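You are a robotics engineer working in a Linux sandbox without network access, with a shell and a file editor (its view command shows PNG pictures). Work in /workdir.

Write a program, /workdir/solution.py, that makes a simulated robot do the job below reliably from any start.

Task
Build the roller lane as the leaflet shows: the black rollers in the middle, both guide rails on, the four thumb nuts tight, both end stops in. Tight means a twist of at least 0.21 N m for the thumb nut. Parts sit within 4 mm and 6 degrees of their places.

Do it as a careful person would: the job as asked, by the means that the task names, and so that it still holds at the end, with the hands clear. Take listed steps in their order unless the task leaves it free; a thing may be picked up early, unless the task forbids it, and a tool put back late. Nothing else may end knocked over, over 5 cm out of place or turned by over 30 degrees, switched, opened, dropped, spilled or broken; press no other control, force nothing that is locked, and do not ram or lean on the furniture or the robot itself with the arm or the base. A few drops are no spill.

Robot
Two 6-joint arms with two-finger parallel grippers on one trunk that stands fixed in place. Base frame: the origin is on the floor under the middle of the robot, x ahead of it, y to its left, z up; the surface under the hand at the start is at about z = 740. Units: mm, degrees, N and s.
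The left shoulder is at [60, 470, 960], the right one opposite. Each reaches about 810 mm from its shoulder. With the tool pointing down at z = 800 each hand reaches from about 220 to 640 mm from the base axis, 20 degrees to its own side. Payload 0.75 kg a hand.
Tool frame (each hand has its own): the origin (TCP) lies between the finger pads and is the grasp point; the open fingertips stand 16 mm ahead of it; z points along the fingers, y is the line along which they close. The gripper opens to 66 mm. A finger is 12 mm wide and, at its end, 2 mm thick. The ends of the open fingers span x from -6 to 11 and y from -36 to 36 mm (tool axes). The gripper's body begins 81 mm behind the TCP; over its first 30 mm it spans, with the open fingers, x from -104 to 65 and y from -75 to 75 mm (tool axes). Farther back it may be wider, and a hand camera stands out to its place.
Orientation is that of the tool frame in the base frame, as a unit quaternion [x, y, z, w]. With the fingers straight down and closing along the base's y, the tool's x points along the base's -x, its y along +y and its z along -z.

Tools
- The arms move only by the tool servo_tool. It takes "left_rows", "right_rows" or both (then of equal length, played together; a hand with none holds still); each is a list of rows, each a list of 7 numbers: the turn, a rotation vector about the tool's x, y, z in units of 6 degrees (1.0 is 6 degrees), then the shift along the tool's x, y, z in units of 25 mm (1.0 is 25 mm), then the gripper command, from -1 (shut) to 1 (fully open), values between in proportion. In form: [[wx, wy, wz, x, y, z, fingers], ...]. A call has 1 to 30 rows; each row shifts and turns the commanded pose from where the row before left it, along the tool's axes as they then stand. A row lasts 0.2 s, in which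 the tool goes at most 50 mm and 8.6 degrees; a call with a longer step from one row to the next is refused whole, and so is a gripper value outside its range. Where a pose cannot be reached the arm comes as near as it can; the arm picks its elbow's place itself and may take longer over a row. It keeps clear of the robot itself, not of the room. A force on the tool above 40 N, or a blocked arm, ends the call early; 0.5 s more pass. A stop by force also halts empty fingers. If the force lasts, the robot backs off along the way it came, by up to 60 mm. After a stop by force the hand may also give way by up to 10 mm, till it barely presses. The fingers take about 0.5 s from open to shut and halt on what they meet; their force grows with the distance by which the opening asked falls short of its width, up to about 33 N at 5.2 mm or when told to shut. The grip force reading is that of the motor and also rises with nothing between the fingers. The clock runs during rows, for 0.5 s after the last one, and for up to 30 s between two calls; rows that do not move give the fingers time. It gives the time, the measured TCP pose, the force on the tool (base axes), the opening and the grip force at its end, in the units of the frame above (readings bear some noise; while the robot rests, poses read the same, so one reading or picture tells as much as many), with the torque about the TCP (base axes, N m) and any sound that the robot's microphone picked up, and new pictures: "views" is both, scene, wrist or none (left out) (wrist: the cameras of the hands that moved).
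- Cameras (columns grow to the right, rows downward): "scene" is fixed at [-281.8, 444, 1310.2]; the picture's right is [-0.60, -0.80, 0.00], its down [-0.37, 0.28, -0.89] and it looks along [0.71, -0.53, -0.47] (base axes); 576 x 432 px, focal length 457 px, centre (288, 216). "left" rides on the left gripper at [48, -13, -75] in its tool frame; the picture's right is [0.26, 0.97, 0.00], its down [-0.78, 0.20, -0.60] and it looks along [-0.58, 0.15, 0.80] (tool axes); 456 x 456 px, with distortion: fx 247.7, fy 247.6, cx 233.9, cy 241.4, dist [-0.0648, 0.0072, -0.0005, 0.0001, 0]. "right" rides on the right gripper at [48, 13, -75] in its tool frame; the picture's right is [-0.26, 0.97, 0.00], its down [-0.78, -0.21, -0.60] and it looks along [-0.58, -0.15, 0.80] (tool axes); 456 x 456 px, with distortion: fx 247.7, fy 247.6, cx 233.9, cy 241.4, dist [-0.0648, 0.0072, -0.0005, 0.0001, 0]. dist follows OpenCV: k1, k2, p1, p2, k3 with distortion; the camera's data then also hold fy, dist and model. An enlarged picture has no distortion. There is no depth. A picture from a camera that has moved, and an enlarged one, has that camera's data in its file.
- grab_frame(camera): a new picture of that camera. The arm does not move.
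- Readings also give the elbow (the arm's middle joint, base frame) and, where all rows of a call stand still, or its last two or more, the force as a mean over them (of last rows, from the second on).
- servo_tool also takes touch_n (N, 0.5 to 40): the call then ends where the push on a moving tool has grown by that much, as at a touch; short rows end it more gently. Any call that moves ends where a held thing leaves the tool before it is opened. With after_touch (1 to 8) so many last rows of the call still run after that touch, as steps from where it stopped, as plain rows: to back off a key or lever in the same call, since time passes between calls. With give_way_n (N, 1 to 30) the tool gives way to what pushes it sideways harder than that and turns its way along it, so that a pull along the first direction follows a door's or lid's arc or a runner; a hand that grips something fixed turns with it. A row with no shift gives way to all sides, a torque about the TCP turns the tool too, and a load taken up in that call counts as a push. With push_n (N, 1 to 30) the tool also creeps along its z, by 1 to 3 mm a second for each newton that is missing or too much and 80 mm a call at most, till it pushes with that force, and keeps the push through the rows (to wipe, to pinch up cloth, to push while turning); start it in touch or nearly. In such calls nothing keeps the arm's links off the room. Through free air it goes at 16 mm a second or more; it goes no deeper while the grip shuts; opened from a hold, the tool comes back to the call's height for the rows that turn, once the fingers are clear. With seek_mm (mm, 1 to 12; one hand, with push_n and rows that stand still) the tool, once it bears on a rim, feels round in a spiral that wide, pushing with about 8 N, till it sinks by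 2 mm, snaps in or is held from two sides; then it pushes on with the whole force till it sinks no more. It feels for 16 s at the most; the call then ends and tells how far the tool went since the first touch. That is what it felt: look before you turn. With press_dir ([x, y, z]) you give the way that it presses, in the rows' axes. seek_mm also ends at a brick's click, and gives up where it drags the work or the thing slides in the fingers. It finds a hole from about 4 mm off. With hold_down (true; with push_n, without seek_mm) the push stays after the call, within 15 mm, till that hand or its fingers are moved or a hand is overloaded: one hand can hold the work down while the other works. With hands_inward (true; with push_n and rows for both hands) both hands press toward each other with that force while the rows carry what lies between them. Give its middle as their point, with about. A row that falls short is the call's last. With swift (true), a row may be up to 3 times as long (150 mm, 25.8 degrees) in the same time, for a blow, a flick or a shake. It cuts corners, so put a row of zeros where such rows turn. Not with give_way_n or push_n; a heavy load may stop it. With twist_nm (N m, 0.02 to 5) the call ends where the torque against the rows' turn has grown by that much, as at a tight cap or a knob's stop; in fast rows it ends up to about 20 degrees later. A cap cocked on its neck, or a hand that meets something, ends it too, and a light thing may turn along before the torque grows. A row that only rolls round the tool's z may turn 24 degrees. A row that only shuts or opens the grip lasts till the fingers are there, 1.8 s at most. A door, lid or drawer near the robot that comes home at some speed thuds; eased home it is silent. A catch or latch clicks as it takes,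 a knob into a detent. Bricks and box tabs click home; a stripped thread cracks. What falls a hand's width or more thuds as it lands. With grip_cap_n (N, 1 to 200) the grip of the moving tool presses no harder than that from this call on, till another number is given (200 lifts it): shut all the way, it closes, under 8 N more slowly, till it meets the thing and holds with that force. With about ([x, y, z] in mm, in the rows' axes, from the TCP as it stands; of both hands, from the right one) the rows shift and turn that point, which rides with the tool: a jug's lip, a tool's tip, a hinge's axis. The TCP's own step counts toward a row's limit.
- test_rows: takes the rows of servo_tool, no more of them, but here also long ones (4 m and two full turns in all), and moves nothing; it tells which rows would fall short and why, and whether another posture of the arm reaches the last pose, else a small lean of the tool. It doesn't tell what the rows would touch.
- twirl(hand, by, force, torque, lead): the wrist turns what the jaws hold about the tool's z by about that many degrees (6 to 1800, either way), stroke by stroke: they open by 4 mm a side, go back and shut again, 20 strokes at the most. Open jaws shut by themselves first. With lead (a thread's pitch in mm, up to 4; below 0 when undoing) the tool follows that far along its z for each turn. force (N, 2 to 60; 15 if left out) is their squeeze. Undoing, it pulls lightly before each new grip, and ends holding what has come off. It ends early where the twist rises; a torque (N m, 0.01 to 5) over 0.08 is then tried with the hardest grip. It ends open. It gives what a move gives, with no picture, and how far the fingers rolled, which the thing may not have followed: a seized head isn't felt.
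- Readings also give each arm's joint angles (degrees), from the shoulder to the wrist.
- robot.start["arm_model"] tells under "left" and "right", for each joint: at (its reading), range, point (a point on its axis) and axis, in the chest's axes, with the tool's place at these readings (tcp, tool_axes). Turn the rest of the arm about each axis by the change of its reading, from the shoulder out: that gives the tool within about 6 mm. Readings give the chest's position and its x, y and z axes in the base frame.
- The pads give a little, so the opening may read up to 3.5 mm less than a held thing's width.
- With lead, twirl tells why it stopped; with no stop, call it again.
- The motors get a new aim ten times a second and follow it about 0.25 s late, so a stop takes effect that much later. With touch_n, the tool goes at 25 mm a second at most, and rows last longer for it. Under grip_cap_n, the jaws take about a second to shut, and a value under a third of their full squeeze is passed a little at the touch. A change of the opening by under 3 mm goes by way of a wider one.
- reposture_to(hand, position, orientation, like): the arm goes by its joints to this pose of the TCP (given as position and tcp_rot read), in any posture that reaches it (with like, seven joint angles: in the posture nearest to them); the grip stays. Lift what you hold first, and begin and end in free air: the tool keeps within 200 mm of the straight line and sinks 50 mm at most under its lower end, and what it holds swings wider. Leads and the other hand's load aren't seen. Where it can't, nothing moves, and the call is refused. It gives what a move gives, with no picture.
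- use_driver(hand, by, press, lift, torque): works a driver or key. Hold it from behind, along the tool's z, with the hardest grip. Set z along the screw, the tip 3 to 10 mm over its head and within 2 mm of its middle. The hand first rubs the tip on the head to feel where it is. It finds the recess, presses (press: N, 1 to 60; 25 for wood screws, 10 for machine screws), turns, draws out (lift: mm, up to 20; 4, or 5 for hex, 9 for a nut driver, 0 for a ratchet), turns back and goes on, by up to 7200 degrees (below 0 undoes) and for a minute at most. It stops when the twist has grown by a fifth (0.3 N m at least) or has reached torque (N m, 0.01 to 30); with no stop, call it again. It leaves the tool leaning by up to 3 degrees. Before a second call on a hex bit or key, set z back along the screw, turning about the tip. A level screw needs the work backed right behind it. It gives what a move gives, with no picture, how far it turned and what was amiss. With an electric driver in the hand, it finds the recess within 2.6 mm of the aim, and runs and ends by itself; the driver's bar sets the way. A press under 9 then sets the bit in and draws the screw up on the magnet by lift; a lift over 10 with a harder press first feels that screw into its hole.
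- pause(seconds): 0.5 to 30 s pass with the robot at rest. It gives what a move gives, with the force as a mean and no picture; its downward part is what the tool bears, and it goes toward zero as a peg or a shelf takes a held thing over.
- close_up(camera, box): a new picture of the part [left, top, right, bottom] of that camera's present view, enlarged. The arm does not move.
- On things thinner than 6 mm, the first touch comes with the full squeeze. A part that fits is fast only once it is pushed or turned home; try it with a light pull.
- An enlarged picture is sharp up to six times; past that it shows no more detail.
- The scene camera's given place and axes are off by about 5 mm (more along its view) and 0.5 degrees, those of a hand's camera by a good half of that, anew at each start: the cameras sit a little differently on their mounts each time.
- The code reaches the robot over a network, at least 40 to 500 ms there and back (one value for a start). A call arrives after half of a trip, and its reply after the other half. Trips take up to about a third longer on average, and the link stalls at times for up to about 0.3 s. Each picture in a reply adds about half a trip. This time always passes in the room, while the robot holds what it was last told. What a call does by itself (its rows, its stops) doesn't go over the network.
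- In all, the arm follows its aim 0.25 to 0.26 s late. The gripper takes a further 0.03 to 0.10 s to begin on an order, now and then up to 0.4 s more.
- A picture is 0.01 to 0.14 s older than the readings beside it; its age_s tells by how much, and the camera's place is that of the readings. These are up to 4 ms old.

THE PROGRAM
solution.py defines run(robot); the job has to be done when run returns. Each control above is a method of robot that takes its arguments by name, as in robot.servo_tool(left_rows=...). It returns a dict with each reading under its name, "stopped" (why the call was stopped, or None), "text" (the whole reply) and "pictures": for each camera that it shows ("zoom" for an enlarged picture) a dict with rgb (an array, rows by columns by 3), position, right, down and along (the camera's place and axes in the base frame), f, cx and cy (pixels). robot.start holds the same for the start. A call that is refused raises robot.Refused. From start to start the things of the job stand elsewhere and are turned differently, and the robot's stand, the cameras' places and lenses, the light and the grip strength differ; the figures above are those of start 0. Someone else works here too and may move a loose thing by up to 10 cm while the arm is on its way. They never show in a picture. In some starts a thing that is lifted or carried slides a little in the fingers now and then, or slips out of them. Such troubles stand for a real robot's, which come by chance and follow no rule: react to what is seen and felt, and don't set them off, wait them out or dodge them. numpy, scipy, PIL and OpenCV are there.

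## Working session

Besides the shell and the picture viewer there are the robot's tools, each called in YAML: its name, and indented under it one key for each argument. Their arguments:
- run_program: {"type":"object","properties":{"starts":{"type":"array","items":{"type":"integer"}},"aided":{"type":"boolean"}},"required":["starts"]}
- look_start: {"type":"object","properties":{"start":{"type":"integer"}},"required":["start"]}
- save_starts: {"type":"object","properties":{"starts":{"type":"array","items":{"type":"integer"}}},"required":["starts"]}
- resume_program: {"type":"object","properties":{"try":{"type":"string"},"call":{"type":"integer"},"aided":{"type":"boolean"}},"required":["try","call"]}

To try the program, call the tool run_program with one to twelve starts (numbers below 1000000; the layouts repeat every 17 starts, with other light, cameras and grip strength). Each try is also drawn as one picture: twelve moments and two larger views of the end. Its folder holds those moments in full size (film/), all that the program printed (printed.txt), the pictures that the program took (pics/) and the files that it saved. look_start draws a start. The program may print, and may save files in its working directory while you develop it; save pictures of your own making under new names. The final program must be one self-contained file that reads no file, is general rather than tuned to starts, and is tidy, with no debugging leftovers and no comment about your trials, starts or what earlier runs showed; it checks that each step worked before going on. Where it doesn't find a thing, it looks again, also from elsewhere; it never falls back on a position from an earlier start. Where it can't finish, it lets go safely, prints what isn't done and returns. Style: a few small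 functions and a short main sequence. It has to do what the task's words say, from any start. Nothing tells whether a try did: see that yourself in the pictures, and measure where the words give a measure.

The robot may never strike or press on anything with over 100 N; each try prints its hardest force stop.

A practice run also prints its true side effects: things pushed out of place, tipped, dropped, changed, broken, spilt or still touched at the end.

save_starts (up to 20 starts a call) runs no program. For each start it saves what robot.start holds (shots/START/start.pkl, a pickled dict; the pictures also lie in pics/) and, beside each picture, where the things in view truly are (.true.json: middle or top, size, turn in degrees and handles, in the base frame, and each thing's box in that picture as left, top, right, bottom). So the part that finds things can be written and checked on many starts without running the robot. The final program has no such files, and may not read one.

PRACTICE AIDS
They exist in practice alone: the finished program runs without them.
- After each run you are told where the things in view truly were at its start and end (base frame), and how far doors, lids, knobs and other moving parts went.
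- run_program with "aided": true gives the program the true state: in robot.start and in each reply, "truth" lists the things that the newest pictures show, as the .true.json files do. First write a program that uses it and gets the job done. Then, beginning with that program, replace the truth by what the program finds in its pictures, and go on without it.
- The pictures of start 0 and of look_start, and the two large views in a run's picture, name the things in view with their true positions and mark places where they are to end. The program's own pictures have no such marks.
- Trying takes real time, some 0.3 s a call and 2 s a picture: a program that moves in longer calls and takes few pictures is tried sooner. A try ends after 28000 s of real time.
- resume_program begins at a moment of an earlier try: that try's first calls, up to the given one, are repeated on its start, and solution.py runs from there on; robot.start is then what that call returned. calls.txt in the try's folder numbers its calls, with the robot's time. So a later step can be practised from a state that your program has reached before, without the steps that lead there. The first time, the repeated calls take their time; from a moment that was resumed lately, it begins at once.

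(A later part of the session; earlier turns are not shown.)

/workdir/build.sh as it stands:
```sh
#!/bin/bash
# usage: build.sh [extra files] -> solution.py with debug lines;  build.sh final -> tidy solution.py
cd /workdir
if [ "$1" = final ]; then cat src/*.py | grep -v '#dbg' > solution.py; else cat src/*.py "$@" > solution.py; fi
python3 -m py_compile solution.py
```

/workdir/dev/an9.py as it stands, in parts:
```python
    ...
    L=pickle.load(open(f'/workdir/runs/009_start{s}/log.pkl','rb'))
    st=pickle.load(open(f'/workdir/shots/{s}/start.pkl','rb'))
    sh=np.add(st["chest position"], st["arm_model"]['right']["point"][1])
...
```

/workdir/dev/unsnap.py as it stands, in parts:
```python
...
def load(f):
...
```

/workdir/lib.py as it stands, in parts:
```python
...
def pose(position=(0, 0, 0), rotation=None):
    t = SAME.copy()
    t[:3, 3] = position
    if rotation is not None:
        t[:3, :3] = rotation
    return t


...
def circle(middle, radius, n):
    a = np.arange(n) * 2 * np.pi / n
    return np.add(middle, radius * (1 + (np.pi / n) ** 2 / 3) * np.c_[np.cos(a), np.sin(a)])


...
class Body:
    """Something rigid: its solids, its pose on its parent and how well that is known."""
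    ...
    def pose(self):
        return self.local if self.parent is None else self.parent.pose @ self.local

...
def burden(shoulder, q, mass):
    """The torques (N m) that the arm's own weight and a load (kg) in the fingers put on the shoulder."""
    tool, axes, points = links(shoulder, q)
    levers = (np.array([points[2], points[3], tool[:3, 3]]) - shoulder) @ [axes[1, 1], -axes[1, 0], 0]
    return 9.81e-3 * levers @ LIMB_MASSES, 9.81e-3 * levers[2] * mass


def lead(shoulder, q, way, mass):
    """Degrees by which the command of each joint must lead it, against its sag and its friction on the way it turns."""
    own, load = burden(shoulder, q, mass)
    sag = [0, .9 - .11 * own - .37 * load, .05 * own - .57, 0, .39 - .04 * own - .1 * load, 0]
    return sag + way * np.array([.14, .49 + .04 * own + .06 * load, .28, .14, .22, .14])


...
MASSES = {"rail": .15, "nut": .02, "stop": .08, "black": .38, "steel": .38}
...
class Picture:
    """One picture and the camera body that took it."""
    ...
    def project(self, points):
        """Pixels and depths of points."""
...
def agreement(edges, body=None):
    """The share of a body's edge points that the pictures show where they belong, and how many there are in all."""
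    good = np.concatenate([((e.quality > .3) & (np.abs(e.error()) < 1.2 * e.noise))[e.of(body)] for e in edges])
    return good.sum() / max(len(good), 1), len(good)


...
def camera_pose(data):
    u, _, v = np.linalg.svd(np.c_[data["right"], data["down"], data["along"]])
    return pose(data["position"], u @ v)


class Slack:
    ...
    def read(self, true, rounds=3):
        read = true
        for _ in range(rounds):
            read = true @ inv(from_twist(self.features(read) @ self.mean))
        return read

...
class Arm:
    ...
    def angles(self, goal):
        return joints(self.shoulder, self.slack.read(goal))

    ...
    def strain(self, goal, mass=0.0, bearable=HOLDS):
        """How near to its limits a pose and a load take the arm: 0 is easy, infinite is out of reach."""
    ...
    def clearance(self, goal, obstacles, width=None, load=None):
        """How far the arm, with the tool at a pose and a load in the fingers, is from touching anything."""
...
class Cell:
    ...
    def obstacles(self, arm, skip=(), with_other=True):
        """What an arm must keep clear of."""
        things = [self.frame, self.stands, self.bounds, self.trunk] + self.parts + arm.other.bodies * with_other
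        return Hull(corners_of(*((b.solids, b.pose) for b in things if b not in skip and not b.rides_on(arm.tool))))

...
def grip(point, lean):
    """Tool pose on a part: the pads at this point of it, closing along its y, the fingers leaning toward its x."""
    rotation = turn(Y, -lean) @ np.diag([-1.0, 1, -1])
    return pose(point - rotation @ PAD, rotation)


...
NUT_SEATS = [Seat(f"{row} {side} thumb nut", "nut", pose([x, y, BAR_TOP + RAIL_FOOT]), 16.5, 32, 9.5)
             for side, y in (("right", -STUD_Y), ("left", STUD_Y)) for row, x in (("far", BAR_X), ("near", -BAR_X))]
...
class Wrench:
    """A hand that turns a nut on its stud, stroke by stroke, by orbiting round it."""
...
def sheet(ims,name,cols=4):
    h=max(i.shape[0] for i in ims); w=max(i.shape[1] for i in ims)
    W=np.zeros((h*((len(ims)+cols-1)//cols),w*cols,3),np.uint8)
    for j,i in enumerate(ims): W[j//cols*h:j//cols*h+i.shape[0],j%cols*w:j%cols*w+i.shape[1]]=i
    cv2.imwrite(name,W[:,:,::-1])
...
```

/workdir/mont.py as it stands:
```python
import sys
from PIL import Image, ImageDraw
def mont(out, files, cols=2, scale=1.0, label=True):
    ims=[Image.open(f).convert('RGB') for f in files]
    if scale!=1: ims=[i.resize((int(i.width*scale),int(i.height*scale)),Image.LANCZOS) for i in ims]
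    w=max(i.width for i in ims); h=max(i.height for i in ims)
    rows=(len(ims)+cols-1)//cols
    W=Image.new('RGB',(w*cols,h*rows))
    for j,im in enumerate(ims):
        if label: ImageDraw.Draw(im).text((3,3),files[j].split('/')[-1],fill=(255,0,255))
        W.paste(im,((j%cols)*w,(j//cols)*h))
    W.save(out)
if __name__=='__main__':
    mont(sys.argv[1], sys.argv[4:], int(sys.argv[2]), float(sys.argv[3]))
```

```bash
cd /workdir; cp solution.py /tmp/sol_exp.py; ./build.sh dev/tools.py; cp solution.py lib.py; cat > /tmp/a.py <<'E'
import sys; sys.path.insert(0,'/workdir/dev')
from unsnap import *
cell,pics,nut,d=load('/workdir/runs/023_start13/snap_0303_locate.pkl') if os.path.exists('/workdir/runs/023_start13/snap_0303_locate.pkl') else None
seat=S.NUT_SEATS[2]; home=cell.frame.pose@seat.local
w=S.Wrench(cell.left,home,S.grip([0,0,12+48/14],48)); print(w.first,w.length)
obst=cell.obstacles(cell.left,[nut],with_other=False)
for a in np.arange(40,-90,-7.5):
    p=w.pose(7,a); r=cell.left.slack.read(p)
    print(a,cell.left.angles(p),'far %.0f'%np.linalg.norm(r[:3,3]-S.HAND*r[:3,2]-cell.left.shoulder),'strain %.2f'%cell.left.strain(p),'clear %.1f'%cell.left.clearance(p,obst,40))
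L=pickle.load(open('/workdir/runs/023_start13/log.pkl','rb'))
for e in L:
    if 305<=e['n']<=312 or 342<=e['n']<=345: l=e['left']; print(e['n'],e['tool'],l['rows'],'q',l['q'],'c',l['c'],'F',l['F'],l['op'],e['stopped'])
E
ls runs/023_start13/snap_03*; python3 /tmp/a.py
```

```text
runs/023_start13/snap_0303_locate.pkl
runs/023_start13/snap_0319_confirm.pkl
runs/023_start13/snap_0325_confirm.pkl
runs/023_start13/snap_0331_confirm.pkl
runs/023_start13/snap_0337_locate.pkl
runs/023_start13/snap_0350_locate.pkl
runs/023_start13/snap_0363_confirm.pkl
runs/023_start13/snap_0368_confirm.pkl
runs/023_start13/snap_0381_locate.pkl
runs/023_start13/snap_0388_locate.pkl
runs/023_start13/snap_0396_locate.pkl
30 105
40.0 [-36.3   77.94  11.31  48.65  80.94 -80.41] far 631 strain inf clear 16.3
32.5 [-35.71  77.91  11.31  47.2   75.11 -74.65] far 612 strain inf clear 16.2
25.0 [-34.84  66.65  34.09  48.99  61.18 -77.38] far 594 strain 0.00 clear 16.2
17.5 [-33.68  60.46  46.58  50.34  50.74 -76.18] far 577 strain 0.00 clear 16.3
10.0 [-32.26  56.41  54.74  50.73  41.69 -72.67] far 563 strain 0.00 clear 16.3
2.5 [-30.59  53.52  60.56  49.52  33.4  -66.85] far 551 strain 0.02 clear 16.2
-5.0 [-28.71  51.5   64.63  45.12  25.86 -57.39] far 542 strain 0.10 clear 16.2
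-12.5 [-26.67  50.23  67.19  34.18  19.53 -41.1 ] far 535 strain 0.40 clear 16.3
-20.0 [-24.52  49.65  68.36  12.01  15.75 -13.4 ] far 532 strain 0.67 clear 16.3
-27.5 [-22.35  49.74  68.16 -16.2   16.44  20.38] far 533 strain 0.61 clear 16.2
-35.0 [-20.23  50.53  66.6  -34.95  21.15  44.62] far 537 strain 0.30 clear 16.2
-42.5 [-18.23  52.01  63.6  -43.58  27.91  58.53] far 544 strain 0.15 clear 16.3
-50.0 [-16.41  54.28  59.05 -46.85  35.69  66.74] far 554 strain 0.00 clear 16.3
-57.5 [-14.81  57.47  52.62 -47.51  44.18  71.83] far 567 strain 0.00 clear 16.2
-65.0 [-13.47  61.99  43.51 -46.81  53.52  74.74] far 582 strain 0.00 clear 16.2
-72.5 [-12.41  69.5   28.34 -45.16  64.86  74.83] far 599 strain 0.01 clear 16.3
-80.0 [-11.61  77.93  11.31 -44.51  76.74  74.35] far 618 strain inf clear 16.3
-87.5 [-11.08  77.95  11.31 -45.78  82.56  80.  ] far 637 strain inf clear 16.2
305 servo_tool 4 q [-35.39  69.64  15.45  46.3   72.42 -73.31] c [-35.6   70.    11.37  46.36  73.14 -72.44] F [-3.3  2.2  1.6] 40.3 None
306 servo_tool 1 q [-35.13  72.71  17.1   45.42  70.96 -74.38] c [-34.96  70.    17.57  45.76  70.81 -74.25] F [ 7.6 -5.2 -4.3] 40.3 None
307 servo_tool 1 q [-35.09  72.78  18.05  45.88  70.77 -74.17] c [-34.96  70.    19.59  46.62  70.09 -74.67] F [ 1.9 -1.3 -1. ] 40.3 None
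308 servo_tool 1 q [-35.1   71.71  21.74  46.47  69.66 -75.16] c [-35.31  70.    21.1   47.08  69.37 -75.38] F [ 0.1 -0.2 -1.4] 40.3 None
309 servo_tool 1 q [-35.19  71.27  22.61  46.97  68.57 -76.09] c [-35.38  70.    21.86  47.57  68.47 -76.2 ] F [ 1.   0.5 -0.2] 40.3 None
310 servo_tool 21 q [-34.92  62.08  44.53  51.66  54.49 -80.83] c [-11.76  70.    26.78 -42.91  66.58  68.71] F [-16.1   9.3 -10.4] 26.0 stopped in row 7 (left hand): the force on the tool passed its limit at 40 N (the readings are from after the stop); the commanded pose is now the measured one
311 reposture_to 0 q [-34.96  62.25  44.3   51.85  54.77 -80.95] c [-34.92  62.08  44.53  51.66  54.49 -80.83] F [ 8.7 -7.3  6.2] 26.0 None
312 servo_tool 2 q [-35.02  62.17  44.61  51.65  54.59 -81.2 ] c [-34.96  61.22  44.61  51.85  54.45 -80.95] F [ 0.4 -1.5  1.8] 38.3 None
342 servo_tool 1 q [-35.15  72.31  21.    46.68  69.69 -75.51] c [-35.35  70.    20.39  47.33  69.53 -75.64] F [ 0.6  0.6 -2.2] 39.9 None
343 servo_tool 1 q [-35.32  72.28  21.03  47.25  69.46 -75.7 ] c [-35.42  70.    20.99  47.72  68.93 -76.11] F [-2.9  2.5 -1.4] 39.9 None
344 servo_tool 20 q [-33.31  57.65  57.64  51.21  43.92 -76.99] c [-11.8   70.    24.18 -43.05  67.68  69.65] F [-10.    6.1   2.2] 0.0 stopped in row 8 (left hand): the held thing left the tool; the commanded pose is now the measured one
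345 reposture_to 0 q [-33.41  57.95  57.96  50.97  43.6  -77.11] c [-33.31  57.65  57.64  51.21  43.92 -76.99] F [ 5.8 -4.8 -2. ] 0.0 None
```

```bash
cd /workdir; sed -n '/call 358/,$p' runs/023_start13/trace.txt | grep -vE "^travel|know|candidate|stroke|^align|^dark" | cut -c1-220
```

```text
TROUBLE the fingers lost the nut call 358
MOVE right stop [ 592.61 -274.77  745.  ] -> hand [-260.61  -65.23   99.  ] cost 2.04 grip -33.86 36.00 tilt 0.00 call 358
sight stop [ 0.18 -0.43 -0.11 -0.18  0.38 -0.06] [0.99 82] [err [0.29 0.45 0.39] true [   7. -340.   46.] 0.00 0]
sight stop [-0.29  0.03 -0.06  0.03  0.01  0.02] [0.95 87] [err [0.28 0.17 0.33] true [   7. -340.   46.] 0.00 0]
gripped stop [ 1.9   0.31  1.63 -0.9  -0.21 -0.1 ] 3.10
MOVE left stop [318.42  -5.6  820.08] -> left end stop [  0.  190.   12.5] cost 0.48 grip 35.00 -15.00 tilt 0.00 call 376
locate stop [ 0.15 -1.15 -0.67 -0.07  0.68 -0.41] [[0.23 101] [0.63 139] [1.00 93]]
  hunted [ 14.19   0.19 -12.11  -0.77   1.65   3.57] [[0.08 112] [0.26 155] [0.07 94]]
  hunted [ 6.64  0.34  2.47  3.83 34.42 -1.84] [[0.04 105] [0.52 174] [0.02 42]]
  hunted [  9.6    6.49 -16.15   4.13  57.59   3.27] [[0.24 108] [0.08 242] [0.04 51]]
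locate stop [ 0.01 -0.35 -0.08  0.03  0.14 -0.14] [[0.18 130] [0.52 135] [0.88 92]]
  hunted [12.3  -0.27  1.42  0.17  0.59 -0.2 ] [[0.18 128] [0.49 145] [0.35 96]]
  hunted [19.95  0.73 -2.42 -1.27 -2.15  4.53] [[0.03 144] [0.24 141] [0.11 93]]
  hunted [ 37.04  10.75 -15.51   6.02  21.63   3.01] [[0.28 138] [0.02 172] [0.00 53]]
TROUBLE things are not where they were call 388
MOVE left stop [309.43 -14.47 835.97] -> left end stop [  0.  190.   12.5] cost 0.45 grip 35.00 -15.00 tilt 0.00 call 391
locate stop [-3.16  0.36  0.36  0.14  1.11 -0.52] [[0.07 103] [0.80 179] [0.52 90]]
  hunted [11.33  0.27  1.11  0.09 -2.75 -0.44] [[0.05 114] [0.84 153] [0.00 90]]
  hunted [ 4.04  0.96  0.91  4.94 36.5  -2.32] [[0.03 102] [0.30 180] [0.00 42]]
  hunted [-17.91   8.62 -37.08   5.37  47.68  -2.51] [[0.00 92] [0.34 167] [0.00 85]]
TROUBLE things are not where they were call 396
MOVE left stop [304.9  -20.49 860.09] -> left end stop [  0.  190.   12.5] cost 0.45 grip 35.00 -15.00 tilt 0.00 call 399
locate stop [-0.35 -0.49  1.   -0.45 -0.12  0.06] [[0.03 103] [0.05 137] [0.67 92]]
  hunted [  4.66   0.3  -10.15  -4.39   7.66   6.23] [[0.02 105] [0.01 161] [0.09 97]]
  hunted [ 27.5    0.   -29.98  -5.66   6.24   6.1 ] [[0.02 113] [0.02 165] [0.02 88]]
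  hunted [ 20.62   5.17 -59.29  -0.38  21.18   9.78] [[0.04 100] [0.01 152] [0.00 97]]
TROUBLE things are not where they were call 404
MOVE right stop [305.1  -20.17 860.79] -> right end stop [   0.  -190.    12.5] cost 0.00 grip -34.61 37.24 tilt 0.00 call 404
locate stop [-2.99 -0.89 -2.29 -0.57  2.49  0.23] [[1.00 77] [0.84 228] [0.98 144]]
in hand [err [-0.15  0.73 -0.23] true [  -7. -194.   97.] -90.00 4]
   down 59.5 h 37.2 lag 0.0 stalls 0 [6.48 1.29 6.53 0.29]
   down 57.0 h 33.6 lag 0.0 stalls 0 [5.7  1.74 5.74 0.83]
   down 54.5 h 33.8 lag 0.0 stalls 0 [1.67 1.76 1.68 1.11]
   down 52.0 h 31.6 lag 0.0 stalls 0 [1.83 1.51 1.83 0.92]
   down 49.5 h 28.6 lag 0.0 stalls 0 [1.25 1.62 1.26 0.93]
   down 47.0 h 25.2 lag 0.0 stalls 0 [1.49 1.27 1.5  0.45]
   down 44.5 h 23.1 lag 0.0 stalls 0 [1.18 1.35 1.18 0.63]
   down 42.0 h 21.6 lag 0.0 stalls 0 [0.92 1.46 0.92 0.43]
   down 39.5 h 19.9 lag 0.0 stalls 0 [0.54 1.41 0.55 0.48]
   down 37.0 h 17.0 lag 0.0 stalls 0 [0.68 0.94 0.68 0.18]
   down 34.5 h 14.4 lag 0.0 stalls 0 [0.4  0.84 0.4  0.07]
   down 32.0 h 13.1 lag 0.0 stalls 0 [0.41 0.82 0.41 0.05]
   down 29.5 h 10.9 lag 0.0 stalls 0 [0.53 0.93 0.53 0.14]
   down 27.0 h 8.0 lag 0.0 stalls 0 [ 0.46  0.63  0.46 -0.17]
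   down 24.5 h 6.8 lag 0.0 stalls 0 [0.63 0.73 0.63 0.1 ]
   down 22.0 h 5.5 lag 0.0 stalls 0 [ 0.74  0.73  0.75 -0.2 ]
   down 19.5 h 3.7 lag 0.0 stalls 0 [ 0.76  0.74  0.76 -0.21]
   down 17.0 h 2.1 lag 0.0 stalls 0 [ 0.87  0.52  0.87 -0.63]
   down 14.5 h 0.5 lag 0.0 stalls 0 [ 0.81  0.23  0.82 -1.23]
locate stop [-1.74  2.38  2.63  4.14  0.02 -0.01] [[0.83 77] [0.90 162] [0.99 135]]
PLACED right end stop 1.83 1.59 4.14 [err [0.27 0.39 0.52] true [  -2. -191.   56.] -90.00 5]
END calls 445 cpu 80.57
```

```bash
cd /workdir; cat > ov.py <<'E'
import sys,glob; from mont import mont
d=sys.argv[1]; mont('/tmp/m.png',[f for k in sys.argv[4:] for f in sorted(glob.glob(f'runs/{d}/ov_{int(k):04d}_*.jpg'))],int(sys.argv[2]),float(sys.argv[3]))
E
python3 ov.py 023_start13 3 0.9 381 388; cat dev/t_loc.py dev/t_all.py
```

```text
from unsnap import *
import time
ims=[]
for f in sys.argv[1:]:
    cell,pics,part,d=load('/workdir/runs/'+f); S.SHEET.clear(); b=part.pose; t=time.time()
    ok=S.locate(cell,pics,part,d['doubt']) if 'doubt' in d else S.confirm(cell,pics,[part])
    e=[S.Edges(p,[x for x in cell.bodies() if x is not p.camera.parent],[cell.frame,part]+cell.left.fingers+cell.right.fingers) for p in pics]
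    for x in e: x.match(2.5)
    print(f,bool(ok),S.to_twist(S.inv(b)@part.pose),[np.round(S.agreement([x],part),2) for x in e],S.error_of(cell,part),'%.1fs'%(time.time()-t))
    ims+=[S.draw(x) for x in e]
S.sheet(ims,'/tmp/m.png',3)
from unsnap import *
import time,glob
kinds=sys.argv[1].split(',')
for f in sorted(sum((glob.glob('/workdir/runs/'+g) for g in sys.argv[2:]),[])):
    cell,pics,part,d=load(f)
    if part is None or part.kind not in kinds or ('parts' in d and len(pics)>1): continue
    S.SHEET.clear(); b=part.pose; t=time.time()
    ok=S.locate(cell,pics,part,d['doubt']) if 'doubt' in d else (S.confirm(cell,pics,[part]) and part in cell.parts)
    e=[S.Edges(p,[x for x in cell.bodies() if x is not p.camera.parent],[part]) for p in pics]
    for x in e: x.match(2.5)
    er=S.error_of(cell,part)
    print(f[14:].replace('_start','s').replace('/snap','')[:-8],part.kind,'held' if part.parent in (cell.left.tool,cell.right.tool) else '    ',int(bool(ok)),S.to_twist(S.inv(b)@part.pose).round(1),'%.2f/%d'%S.agreement(e,part),er[1] if er else '','%.0fs'%(time.time()-t),flush=True)
```

View /tmp/m.png

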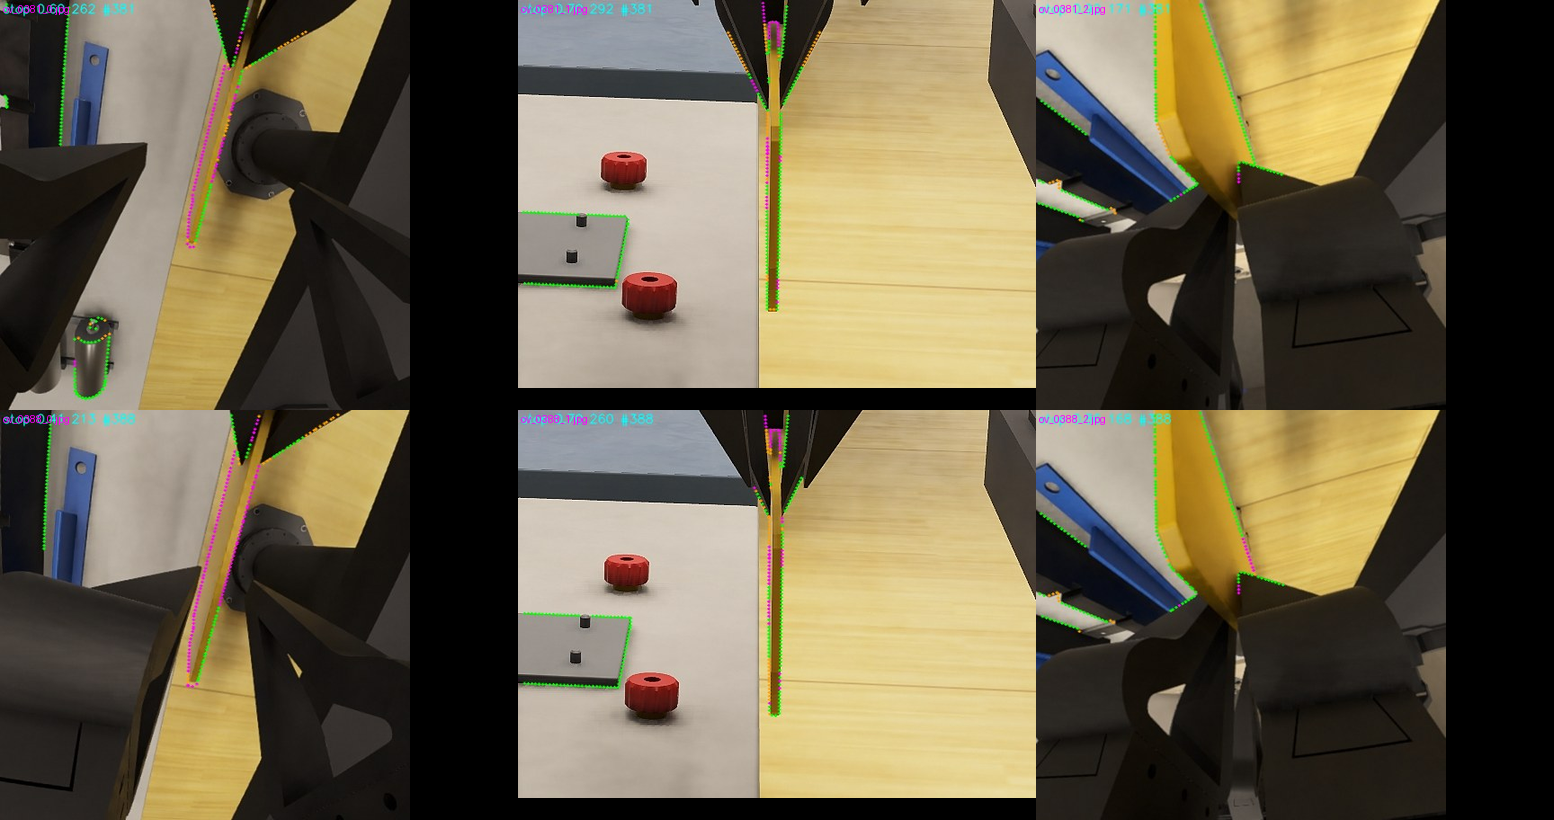

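```bash
cd /workdir; cat > /tmp/a.py <<'E'
import sys; sys.path.insert(0,'/workdir/dev')
from unsnap import *
C={0:(495,-50),1:(595,-50),2:(545,-100),3:(595,-50),4:(545,-50),5:(495,-100),6:(495,50),7:(495,0),8:(545,0),9:(495,-50),10:(545,50),11:(495,-50),12:(445,0),13:(595,50),14:(445,100),15:(445,0),16:(445,0)}
ims=[]
for s in (0,1,2,5,7,10,12,13,14):
    st=pickle.load(open(f'/workdir/shots/{s}/start.pkl','rb')); d=st['pictures']['scene']
    p=S.Picture(d,S.Body(local=S.camera_pose(d))); im=d['rgb'].copy()
    c=np.r_[C[s],740.]
    for x,col in ((-280,(255,0,0)),(-200,(0,255,0))):
        px=p.project(np.array([[x,y,0] for y in range(-700,701,50)])+c)[0]
        for q in px: cv2.circle(im,tuple(int(v) for v in q),2,col,-1)
    for y in (-600,600):
        px=p.project(np.array([[x,y,0] for x in range(-280,401,50)])+c)[0]
        for q in px: cv2.circle(im,tuple(int(v) for v in q),2,(0,0,255),-1)
    cv2.putText(im,str(s),(5,20),0,.7,(255,0,255),2); ims.append(im)
S.sheet(ims,'/tmp/m.png',3)
E
python3 /tmp/a.py
```

```text
(no output)
```

View /tmp/m.png

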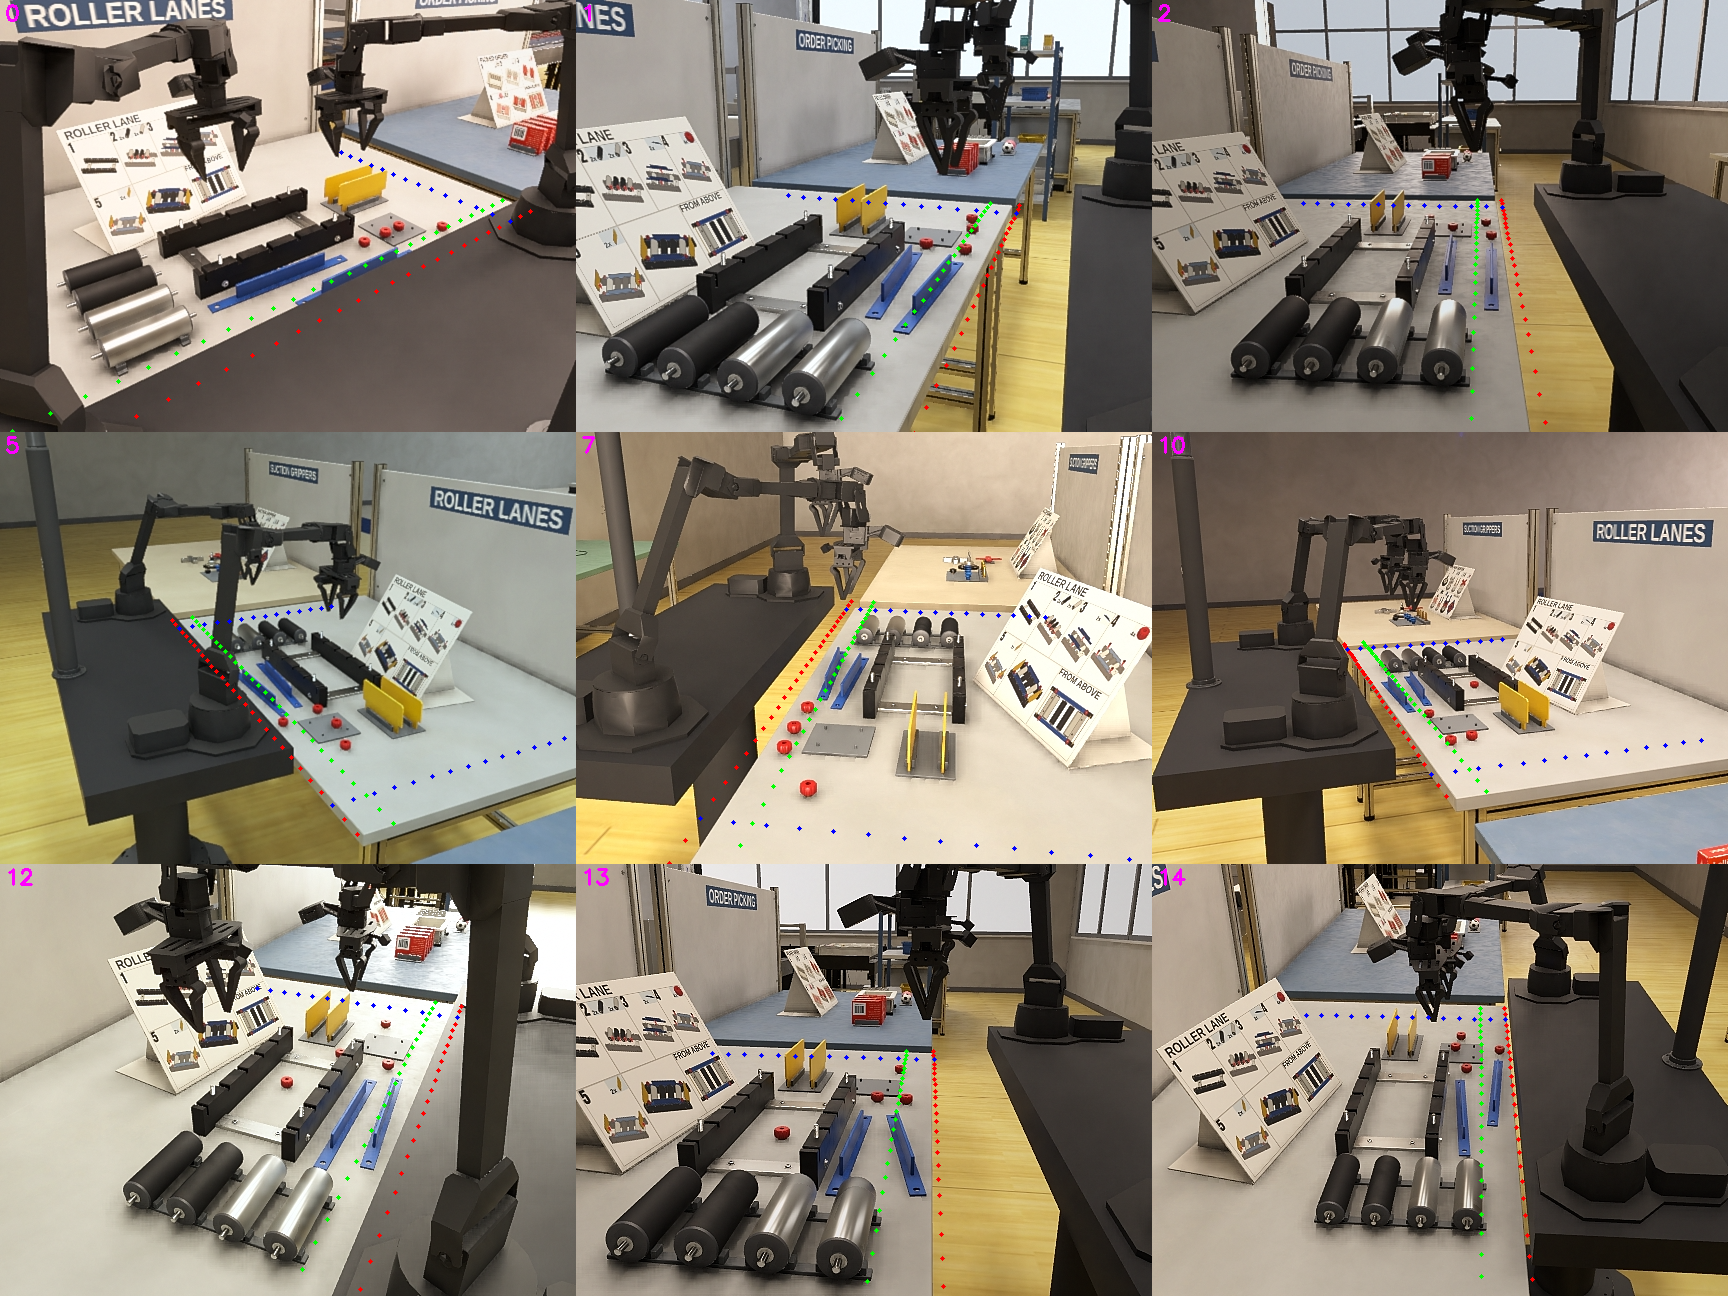

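```bash
cd /workdir; cat > /tmp/a.py <<'E'
import sys; sys.path.insert(0,'/workdir/dev')
from unsnap import *
L=pickle.load(open('/workdir/runs/023_start13/log.pkl','rb'))
for e in L:
    if e['n'] in (296,297,298,308,309,310,311,312,313,343,344,345,346,356,357,358,359,360,361,405,406): 
        l=e['right']; print(e['n'],e['tool'],l['rows'],e['left']['rows'],'q-target',l['q']-l['target'],'z %.1f'%l['pose'][2,3],(e['stopped'] or '')[:30])
E
python3 /tmp/a.py
```

```text
308 servo_tool 0 1 q-target [-0.43  0.51  0.42  0.04  0.36 -0.46] z 975.1 
309 servo_tool 0 1 q-target [-0.45  0.51  0.42  0.04  0.36 -0.48] z 975.1 
310 servo_tool 0 21 q-target [-0.45  0.43  0.48  0.04  0.27 -0.48] z 975.2 stopped in row 7 (left hand): 
311 reposture_to 0 0 q-target [-0.45  0.43  0.48  0.04  0.27 -0.48] z 975.2 
312 servo_tool 0 2 q-target [-0.45  0.44  0.5   0.04  0.25 -0.48] z 975.1 
313 servo_tool 0 6 q-target [-0.45  0.44  0.5   0.04  0.25 -0.48] z 975.1 
343 servo_tool 0 1 q-target [-0.3   1.    0.58 -0.12  0.37 -0.41] z 971.9 
344 servo_tool 0 20 q-target [-0.28  0.94  0.62 -0.12  0.27 -0.39] z 972.0 stopped in row 8 (left hand): 
345 reposture_to 0 0 q-target [-0.3   0.94  0.62 -0.12  0.27 -0.41] z 972.0 
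346 servo_tool 0 2 q-target [-0.3   0.95  0.63 -0.12  0.25 -0.41] z 971.9 
356 servo_tool 0 1 q-target [-0.28  0.98  0.65 -0.12  0.19 -0.4 ] z 971.6 
357 servo_tool 0 20 q-target [-0.28  0.98  0.65 -0.12  0.19 -0.4 ] z 971.6 stopped in row 8 (left hand): 
358 reposture_to 0 0 q-target [-0.28  0.98  0.65 -0.12  0.19 -0.4 ] z 971.6 
360 servo_tool 0 19 q-target [-0.28  0.91  0.73 -0.12  0.08 -0.4 ] z 971.6 
406 servo_tool 0 20 q-target [-0.24  1.22  0.96  0.5   0.12 -0.82] z 939.2 
```

```bash
cd /workdir; grep -E "^travel|STOP|REACH|TROUBLE" runs/023_start13/trace.txt | cut -c1-150; grep -n reposture runs/023_start13/calls.txt
```

```text
travel left 10 0.00 [-0.13  1.05 -0.15  0.06  0.27 -0.15]
travel right 16 0.00 [ 0.26  0.92 -0.13  0.    0.24  0.43]
travel left 15 0.00 [ 0.1   0.86  0.43 -0.18 -0.08  0.19]
travel left 15 0.00 [-0.04  0.84  0.03 -0.   -0.01 -0.24]
travel right 19 0.00 [-0.13  0.95  0.16  0.06  0.25 -0.34]
travel right 19 0.00 [-0.07  0.83 -0.16 -0.11  0.26 -0.03]
travel left 7 0.00 [-0.09  0.93  0.24  0.04  0.21  0.08]
travel left 8 0.00 [ 0.29  0.76  0.29 -0.1  -0.14  0.14]
travel right 10 0.00 [-0.22  0.87  0.25  0.15  0.1  -0.22]
travel left 8 0.00 [ 0.11  0.83  0.42 -0.03  0.22 -0.15]
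travel right 7 0.00 [-0.1   0.54  0.78 -0.07 -0.3   0.05]
travel right 15 0.00 [-0.08  0.84  0.15  0.05 -0.04  0.04]
travel left 27 0.00 [ 0.05  0.96 -0.1   0.39  0.07 -0.2 ]
travel left 27 0.00 [ 0.02  0.44  0.67  0.86 -0.39  0.05]
travel right 25 0.00 [-0.17  0.35  1.32  0.13 -0.41 -0.1 ]
TROUBLE the rail does not sit right call 78
travel right 25 0.00 [-0.07  1.07 -0.26  0.03  0.24 -0.18]
travel left 5 0.00 [-0.13  0.94  0.32  0.73 -0.36 -0.19]
TROUBLE things are not where they were call 85
travel left 25 0.00 [ 0.06  1.02 -0.1  -0.23  0.13  0.26]
travel right 10 0.00 [-0.23  0.8   0.4   0.07  0.16 -0.25]
travel left 8 0.00 [ 0.07  0.88  0.1  -0.15  0.38  0.11]
travel right 6 0.00 [-0.16  0.73  0.54  0.13  0.01  0.01]
travel left 9 0.00 [-0.15  1.17  0.07  0.14  0.12 -0.33]
travel right 12 0.00 [-0.23  1.08 -0.31  0.25  0.46 -0.28]
travel left 13 0.00 [ 0.1   1.07 -0.21 -0.14  0.09  0.13]
travel right 17 0.00 [-0.34  0.89  0.36  0.25  0.12 -0.24]
travel left 9 0.00 [-0.06  0.98 -0.02 -0.05 -0.16  0.17]
travel right 12 0.00 [-0.03  1.17 -0.23  0.05  0.18  0.1 ]
travel left 11 0.00 [-0.15  0.67  0.78  0.18 -0.07 -0.29]
travel right 16 0.00 [-0.19  0.94  0.39  0.12  0.08 -0.31]
TROUBLE no more of these can be found: rail call 121
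travel left 10 0.00 [-0.22  0.79  0.05  0.27 -0.02 -0.52]
travel right 18 0.00 [-0.23  0.59  0.68  0.51 -0.42 -0.3 ]
travel right 27 0.00 [-0.13  0.5   1.01  0.14 -0.25  0.1 ]
travel left 24 0.00 [-0.19  0.66  0.05  0.57  0.01 -0.48]
travel left 24 0.00 [-0.11  0.77  0.03  0.05  0.08 -0.03]
travel right 23 0.00 [-0.2   0.44  0.18 -0.06  0.2  -0.02]
travel left 20 0.00 [-0.19  0.57  0.97  0.4  -0.4  -0.44]
travel left 20 0.00 [-0.04  0.97 -0.15 -0.11  0.36 -0.02]
travel right 25 0.00 [-0.16  0.61  0.75 -0.14 -0.25  0.18]
travel right 25 0.00 [-0.22  0.68  0.23 -0.07  0.15 -0.34]
   STOP 310 servo_tool stopped in row 7 (left hand): the force on the tool passed its limit at 40 N (the readings are from after the stop); the comman
TROUBLE the fingers lost the nut call 311
travel left 15 0.00 [ 0.1   0.89  0.14  0.14  0.05 -0.18]
travel right 10 0.00 [-0.42  1.18  0.42  0.4   0.31 -0.58]
travel left 8 0.00 [ 0.09  0.69  0.59 -0.04  0.06  0.02]
travel right 6 0.00 [-0.48  0.8   1.16  0.69 -0.13 -0.66]
travel left 9 0.00 [ 0.03  0.09  2.01  0.03 -0.85  0.18]
travel right 12 0.00 [-0.3   1.52  0.06  0.16  0.26 -0.42]
travel right 4 0.00 [-0.14  1.15  0.53 -0.24  0.15 -0.34]
travel left 12 0.00 [-0.03  0.62  0.49  0.19 -0.09 -0.12]
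   STOP 344 servo_tool stopped in row 8 (left hand): the held thing left the tool; the commanded pose is now the measured one
TROUBLE the fingers lost the nut call 345
   STOP 357 servo_tool stopped in row 8 (left hand): the held thing left the tool; the commanded pose is now the measured one
TROUBLE the fingers lost the nut call 358
travel left 19 0.00 [-0.3   0.97  0.07  0.16 -0.08 -0.36]
travel right 18 0.00 [-0.01  1.88  0.65 -0.68  0.03 -0.1 ]
travel right 26 0.00 [-0.16  1.66  0.95  1.15 -0.   -1.39]
travel left 19 0.00 [-0.05  0.77  0.65  0.16 -0.41  0.01]
TROUBLE things are not where they were call 388
travel left 3 0.00 [-0.17  1.02  0.44  0.44  0.07 -0.21]
TROUBLE things are not where they were call 396
travel left 3 0.00 [-0.14  0.75  0.4   0.31 -0.12 -0.14]
TROUBLE things are not where they were call 404
travel left 20 0.00 [-0.48  0.89 -0.12  0.19  0.05 -0.47]
travel right 27 0.00 [ 0.04  0.82  1.25  0.13 -0.57  0.24]
travel left 19 0.00 [-0.03  0.81  0.3   0.37  0.19 -0.3 ]
travel left 19 0.00 [ 0.22  1.19 -0.27 -0.12  0.06  0.52]
travel right 23 0.00 [ 0.07  1.86  0.51 -0.4  -0.23  0.05]
1:1 4.0 s reposture_to
4:4 7.6 s reposture_to
311:311 577.9 s reposture_to
345:345 627.5 s reposture_to
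358:358 644.9 s reposture_to
```

```bash
cd /workdir; cat > /tmp/a.py <<'E'
import sys; sys.path.insert(0,'/workdir/dev')
from unsnap import *
rows=[]
for r in ('023_start1','023_start2','023_start10','023_start13'):
    L=pickle.load(open(f'/workdir/runs/{r}/log.pkl','rb'))
    for side in ('left','right'):
        prev=None
        for e in L:
            l=e[side]
            if r.endswith('13') and e['n']>309: break
            if prev is not None and l['rows'] and e['tool']=='servo_tool' and not (l['width']==0 and not l['held']):
                own,load=S.burden(l['shoulder'],l['q'],S.MASSES.get(l['held'],0))
                rows.append(np.r_[own,load,l['rows'],l['way'],l['q']-l['c'],l['q']-prev['q'],l['q']-l['target'],int(r.split('start')[1])])
            prev=l
R=np.array(rows); own,load,n=R[:,0],R[:,1],R[:,2]; way=R[:,3:9]; err=R[:,9:15]; dq=R[:,15:21]; et=R[:,21:27]
for j in (1,2,4):
  for name,m in (('big',(np.abs(dq[:,j])>4)),('mid',(np.abs(dq[:,j])>1)&(np.abs(dq[:,j])<=4)),('small',(np.abs(dq[:,j])>.15)&(np.abs(dq[:,j])<=1))):
    for w in (-1,1):
        k=m&(way[:,j]==w)
        if k.sum()>5:
            A=np.c_[np.ones(k.sum()),own[k]-14,load[k]]; c=np.linalg.lstsq(A,err[k,j],rcond=None)[0]
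            model=-np.array([S.lead.__call__(np.zeros(3),np.zeros(6),0,0)[0]])
            print(j,name,w,k.sum(),'q-c fit',c,'sd %.2f'%(err[k,j]-A@c).std(),'mean q-target %.2f'%et[k,j].mean(), 'own %.1f'%own[k].mean())
E
python3 /tmp/a.py
```

```text
1 big -1 92 q-c fit [2.59 0.13 0.7 ] sd 0.37 mean q-target 0.96 own 8.6
1 big 1 158 q-c fit [-0.09  0.05 -1.19] sd 2.41 mean q-target 0.09 own 14.5
1 mid -1 52 q-c fit [ 2.72  0.12 -0.07] sd 0.41 mean q-target 0.75 own 16.2
1 mid 1 143 q-c fit [ 0.03  0.01 -0.31] sd 1.36 mean q-target -0.15 own 16.8
1 small -1 56 q-c fit [2.53 0.1  0.43] sd 0.46 mean q-target 0.50 own 14.4
1 small 1 347 q-c fit [ 0.27 -0.    0.62] sd 0.42 mean q-target 0.24 own 16.6
2 big -1 150 q-c fit [ 0.94  0.06 -0.51] sd 1.33 mean q-target 0.44 own 15.8
2 big 1 128 q-c fit [0.03 0.02 0.9 ] sd 2.61 mean q-target 0.20 own 10.6
2 mid -1 167 q-c fit [ 1.06  0.11 -0.68] sd 1.11 mean q-target 0.20 own 17.4
2 mid 1 44 q-c fit [ 0.18  0.08 -1.28] sd 0.83 mean q-target 0.63 own 15.5
2 small -1 204 q-c fit [0.92 0.08 1.17] sd 0.52 mean q-target 0.00 own 16.2
2 small 1 194 q-c fit [ 0.11  0.04 -0.14] sd 0.55 mean q-target 0.74 own 15.9
4 big -1 128 q-c fit [0.76 0.1  2.49] sd 3.70 mean q-target 0.53 own 13.1
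4 big 1 162 q-c fit [-0.45 -0.03  0.45] sd 1.08 mean q-target -0.03 own 14.3
4 mid -1 93 q-c fit [ 0.16 -0.02  0.6 ] sd 0.78 mean q-target -0.45 own 15.1
4 mid 1 203 q-c fit [-0.49 -0.04  0.32] sd 0.41 mean q-target -0.09 own 16.9
4 small -1 248 q-c fit [0.13 0.04 0.02] sd 0.97 mean q-target -1.02 own 15.7
4 small 1 165 q-c fit [-0.35 -0.01  0.33] sd 0.72 mean q-target 0.20 own 16.1
```

```bash
cd /workdir; cat > dev/an_lead.py <<'E'
import sys,glob; sys.path.insert(0,'/workdir/dev')
from unsnap import *
rows=[]
for f in sorted(sum((glob.glob('/workdir/runs/%s/log.pkl'%g) for g in sys.argv[1:]),[])):
    L=pickle.load(open(f,'rb'))
    if not any(e['tool']=='reposture_to' for e in L[:3]): continue
    for side in ('left','right'):
        prev=None
        for e in L:
            l=e[side]
            if e['stopped'] and not os.environ.get('ALL'): break
            if prev is not None and l['rows'] and e['tool']=='servo_tool' and not (l['width']==0 and not l['held']) and l['q'][2]>35 and l['c'][1]<69.9 and l['q'][4]>25:
                own,load=S.burden(l['shoulder'],l['q'],S.MASSES.get(l['held'],0))
                rows.append(np.r_[own,load,l['rows'],l['way'],l['q']-l['c'],l['q']-prev['q'],l['q']-l['target'],int(f.split('start')[1].split('/')[0])])
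            prev=l
R=np.array(rows); own,load,n=R[:,0],R[:,1],R[:,2]; way=R[:,3:9]; err=R[:,9:15]; dq=R[:,15:21]; et=R[:,21:27]
def robust(A,y):
    w=np.ones(len(y))
    for _ in range(20):
        c=np.linalg.lstsq(A*w[:,None],y*w,rcond=None)[0]; r=y-A@c; s=1.48*np.median(np.abs(r)); w=1/np.sqrt(1+(r/(2*s))**2)
    return c,s
for j in range(6):
  for name,m in (('big',(np.abs(dq[:,j])>3)&(n>5)),('small',(np.abs(dq[:,j])>.15)&(np.abs(dq[:,j])<=3))):
    k=m&(way[:,j]*dq[:,j]>0); w=way[k,j]; o=np.ones(k.sum())
    A=np.c_[o,own[k],load[k],w,w*own[k],w*load[k]]; c,s=robust(A,-err[k,j])
    print(j,name,k.sum(),'lead fit',c.round(3),'sd %.2f'%s,'median q-target by way',[np.median(et[k&(way[:,j]==x),j]).round(2) for x in (-1,1)])
for s in np.unique(R[:,-1]):
    k=(R[:,-1]==s); print(s,[[np.median(et[k&(way[:,j]==x),j]).round(2) for x in (-1,1)] for j in (1,2,4)])
E
python3 dev/an_lead.py '02[0-3]*'
```

```text
0 big 626 lead fit [-0.   -0.   -0.11  0.23 -0.   -0.13] sd 0.18 median q-target by way [np.float64(0.01), np.float64(-0.05)]
0 small 272 lead fit [ 0.08 -0.01 -0.    0.12  0.    0.  ] sd 0.19 median q-target by way [np.float64(-0.09), np.float64(0.04)]
1 big 366 lead fit [-0.26 -0.09 -0.27  0.41  0.05  0.12] sd 0.23 median q-target by way [np.float64(0.92), np.float64(0.67)]
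1 small 620 lead fit [-0.54 -0.07 -0.28  0.14  0.07  0.07] sd 0.31 median q-target by way [np.float64(0.7), np.float64(0.42)]
2 big 347 lead fit [-0.28  0.   -0.23  0.31  0.02 -0.06] sd 0.32 median q-target by way [np.float64(0.6), np.float64(-0.09)]
2 small 644 lead fit [ 0.65 -0.07 -0.09  0.22  0.01 -0.02] sd 0.48 median q-target by way [np.float64(-0.12), np.float64(0.45)]
3 big 561 lead fit [-0.1   0.01 -0.21  0.07  0.01 -0.09] sd 0.28 median q-target by way [np.float64(0.04), np.float64(-0.02)]
3 small 653 lead fit [-0.04  0.01 -0.05  0.04  0.01  0.04] sd 0.26 median q-target by way [np.float64(-0.18), np.float64(0.1)]
4 big 360 lead fit [ 0.07 -0.01  0.08  0.25 -0.    0.09] sd 0.31 median q-target by way [np.float64(0.01), np.float64(0.0)]
4 small 790 lead fit [ 0.02 -0.   -0.07  0.15  0.    0.01] sd 0.36 median q-target by way [np.float64(-0.97), np.float64(0.31)]
5 big 725 lead fit [ 0.09 -0.01  0.04  0.3  -0.01 -0.03] sd 0.37 median q-target by way [np.float64(0.05), np.float64(-0.05)]
5 small 540 lead fit [ 0.15 -0.01 -0.03  0.07  0.   -0.01] sd 0.30 median q-target by way [np.float64(-0.19), np.float64(0.32)]
0.0 [[np.float64(0.97), np.float64(0.79)], [np.float64(0.59), np.float64(-0.15)], [np.float64(0.06), np.float64(-0.14)]]
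1.0 [[np.float64(0.7), np.float64(0.37)], [np.float64(0.04), np.float64(0.29)], [np.float64(-0.44), np.float64(0.19)]]
2.0 [[np.float64(0.7), np.float64(0.29)], [np.float64(0.09), np.float64(0.79)], [np.float64(-1.33), np.float64(-0.04)]]
10.0 [[np.float64(0.53), np.float64(0.24)], [np.float64(0.05), np.float64(0.46)], [np.float64(-0.68), np.float64(0.14)]]
12.0 [[np.float64(0.81), np.float64(0.49)], [np.float64(0.06), np.float64(0.01)], [np.float64(-0.07), np.float64(0.24)]]
13.0 [[np.float64(0.75), np.float64(0.44)], [np.float64(0.11), np.float64(0.31)], [np.float64(-0.36), np.float64(0.2)]]
```

```bash
cd /workdir; python3 - <<'E'
from mont import mont
import glob
fs=sorted(glob.glob('runs/023_start2/ov_0436_*'))+sorted(glob.glob('runs/023_start2/ov_0185_*'))+sorted(glob.glob('runs/023_start1/ov_037[0-2]_*'))
print(fs); mont('/tmp/m.png',fs,3,1.1)
E
grep -h "held thing left" runs/*/trace.txt | wc -l; grep -l "held thing left" runs/*/trace.txt runs/*/printed.txt
```

```text
['runs/023_start2/ov_0436_0.jpg', 'runs/023_start2/ov_0436_1.jpg', 'runs/023_start2/ov_0185_0.jpg', 'runs/023_start2/ov_0185_1.jpg', 'runs/023_start1/ov_0372_0.jpg', 'runs/023_start1/ov_0372_1.jpg']
4
runs/015_start1/trace.txt
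runs/019_start8/trace.txt
runs/023_start13/trace.txt
```

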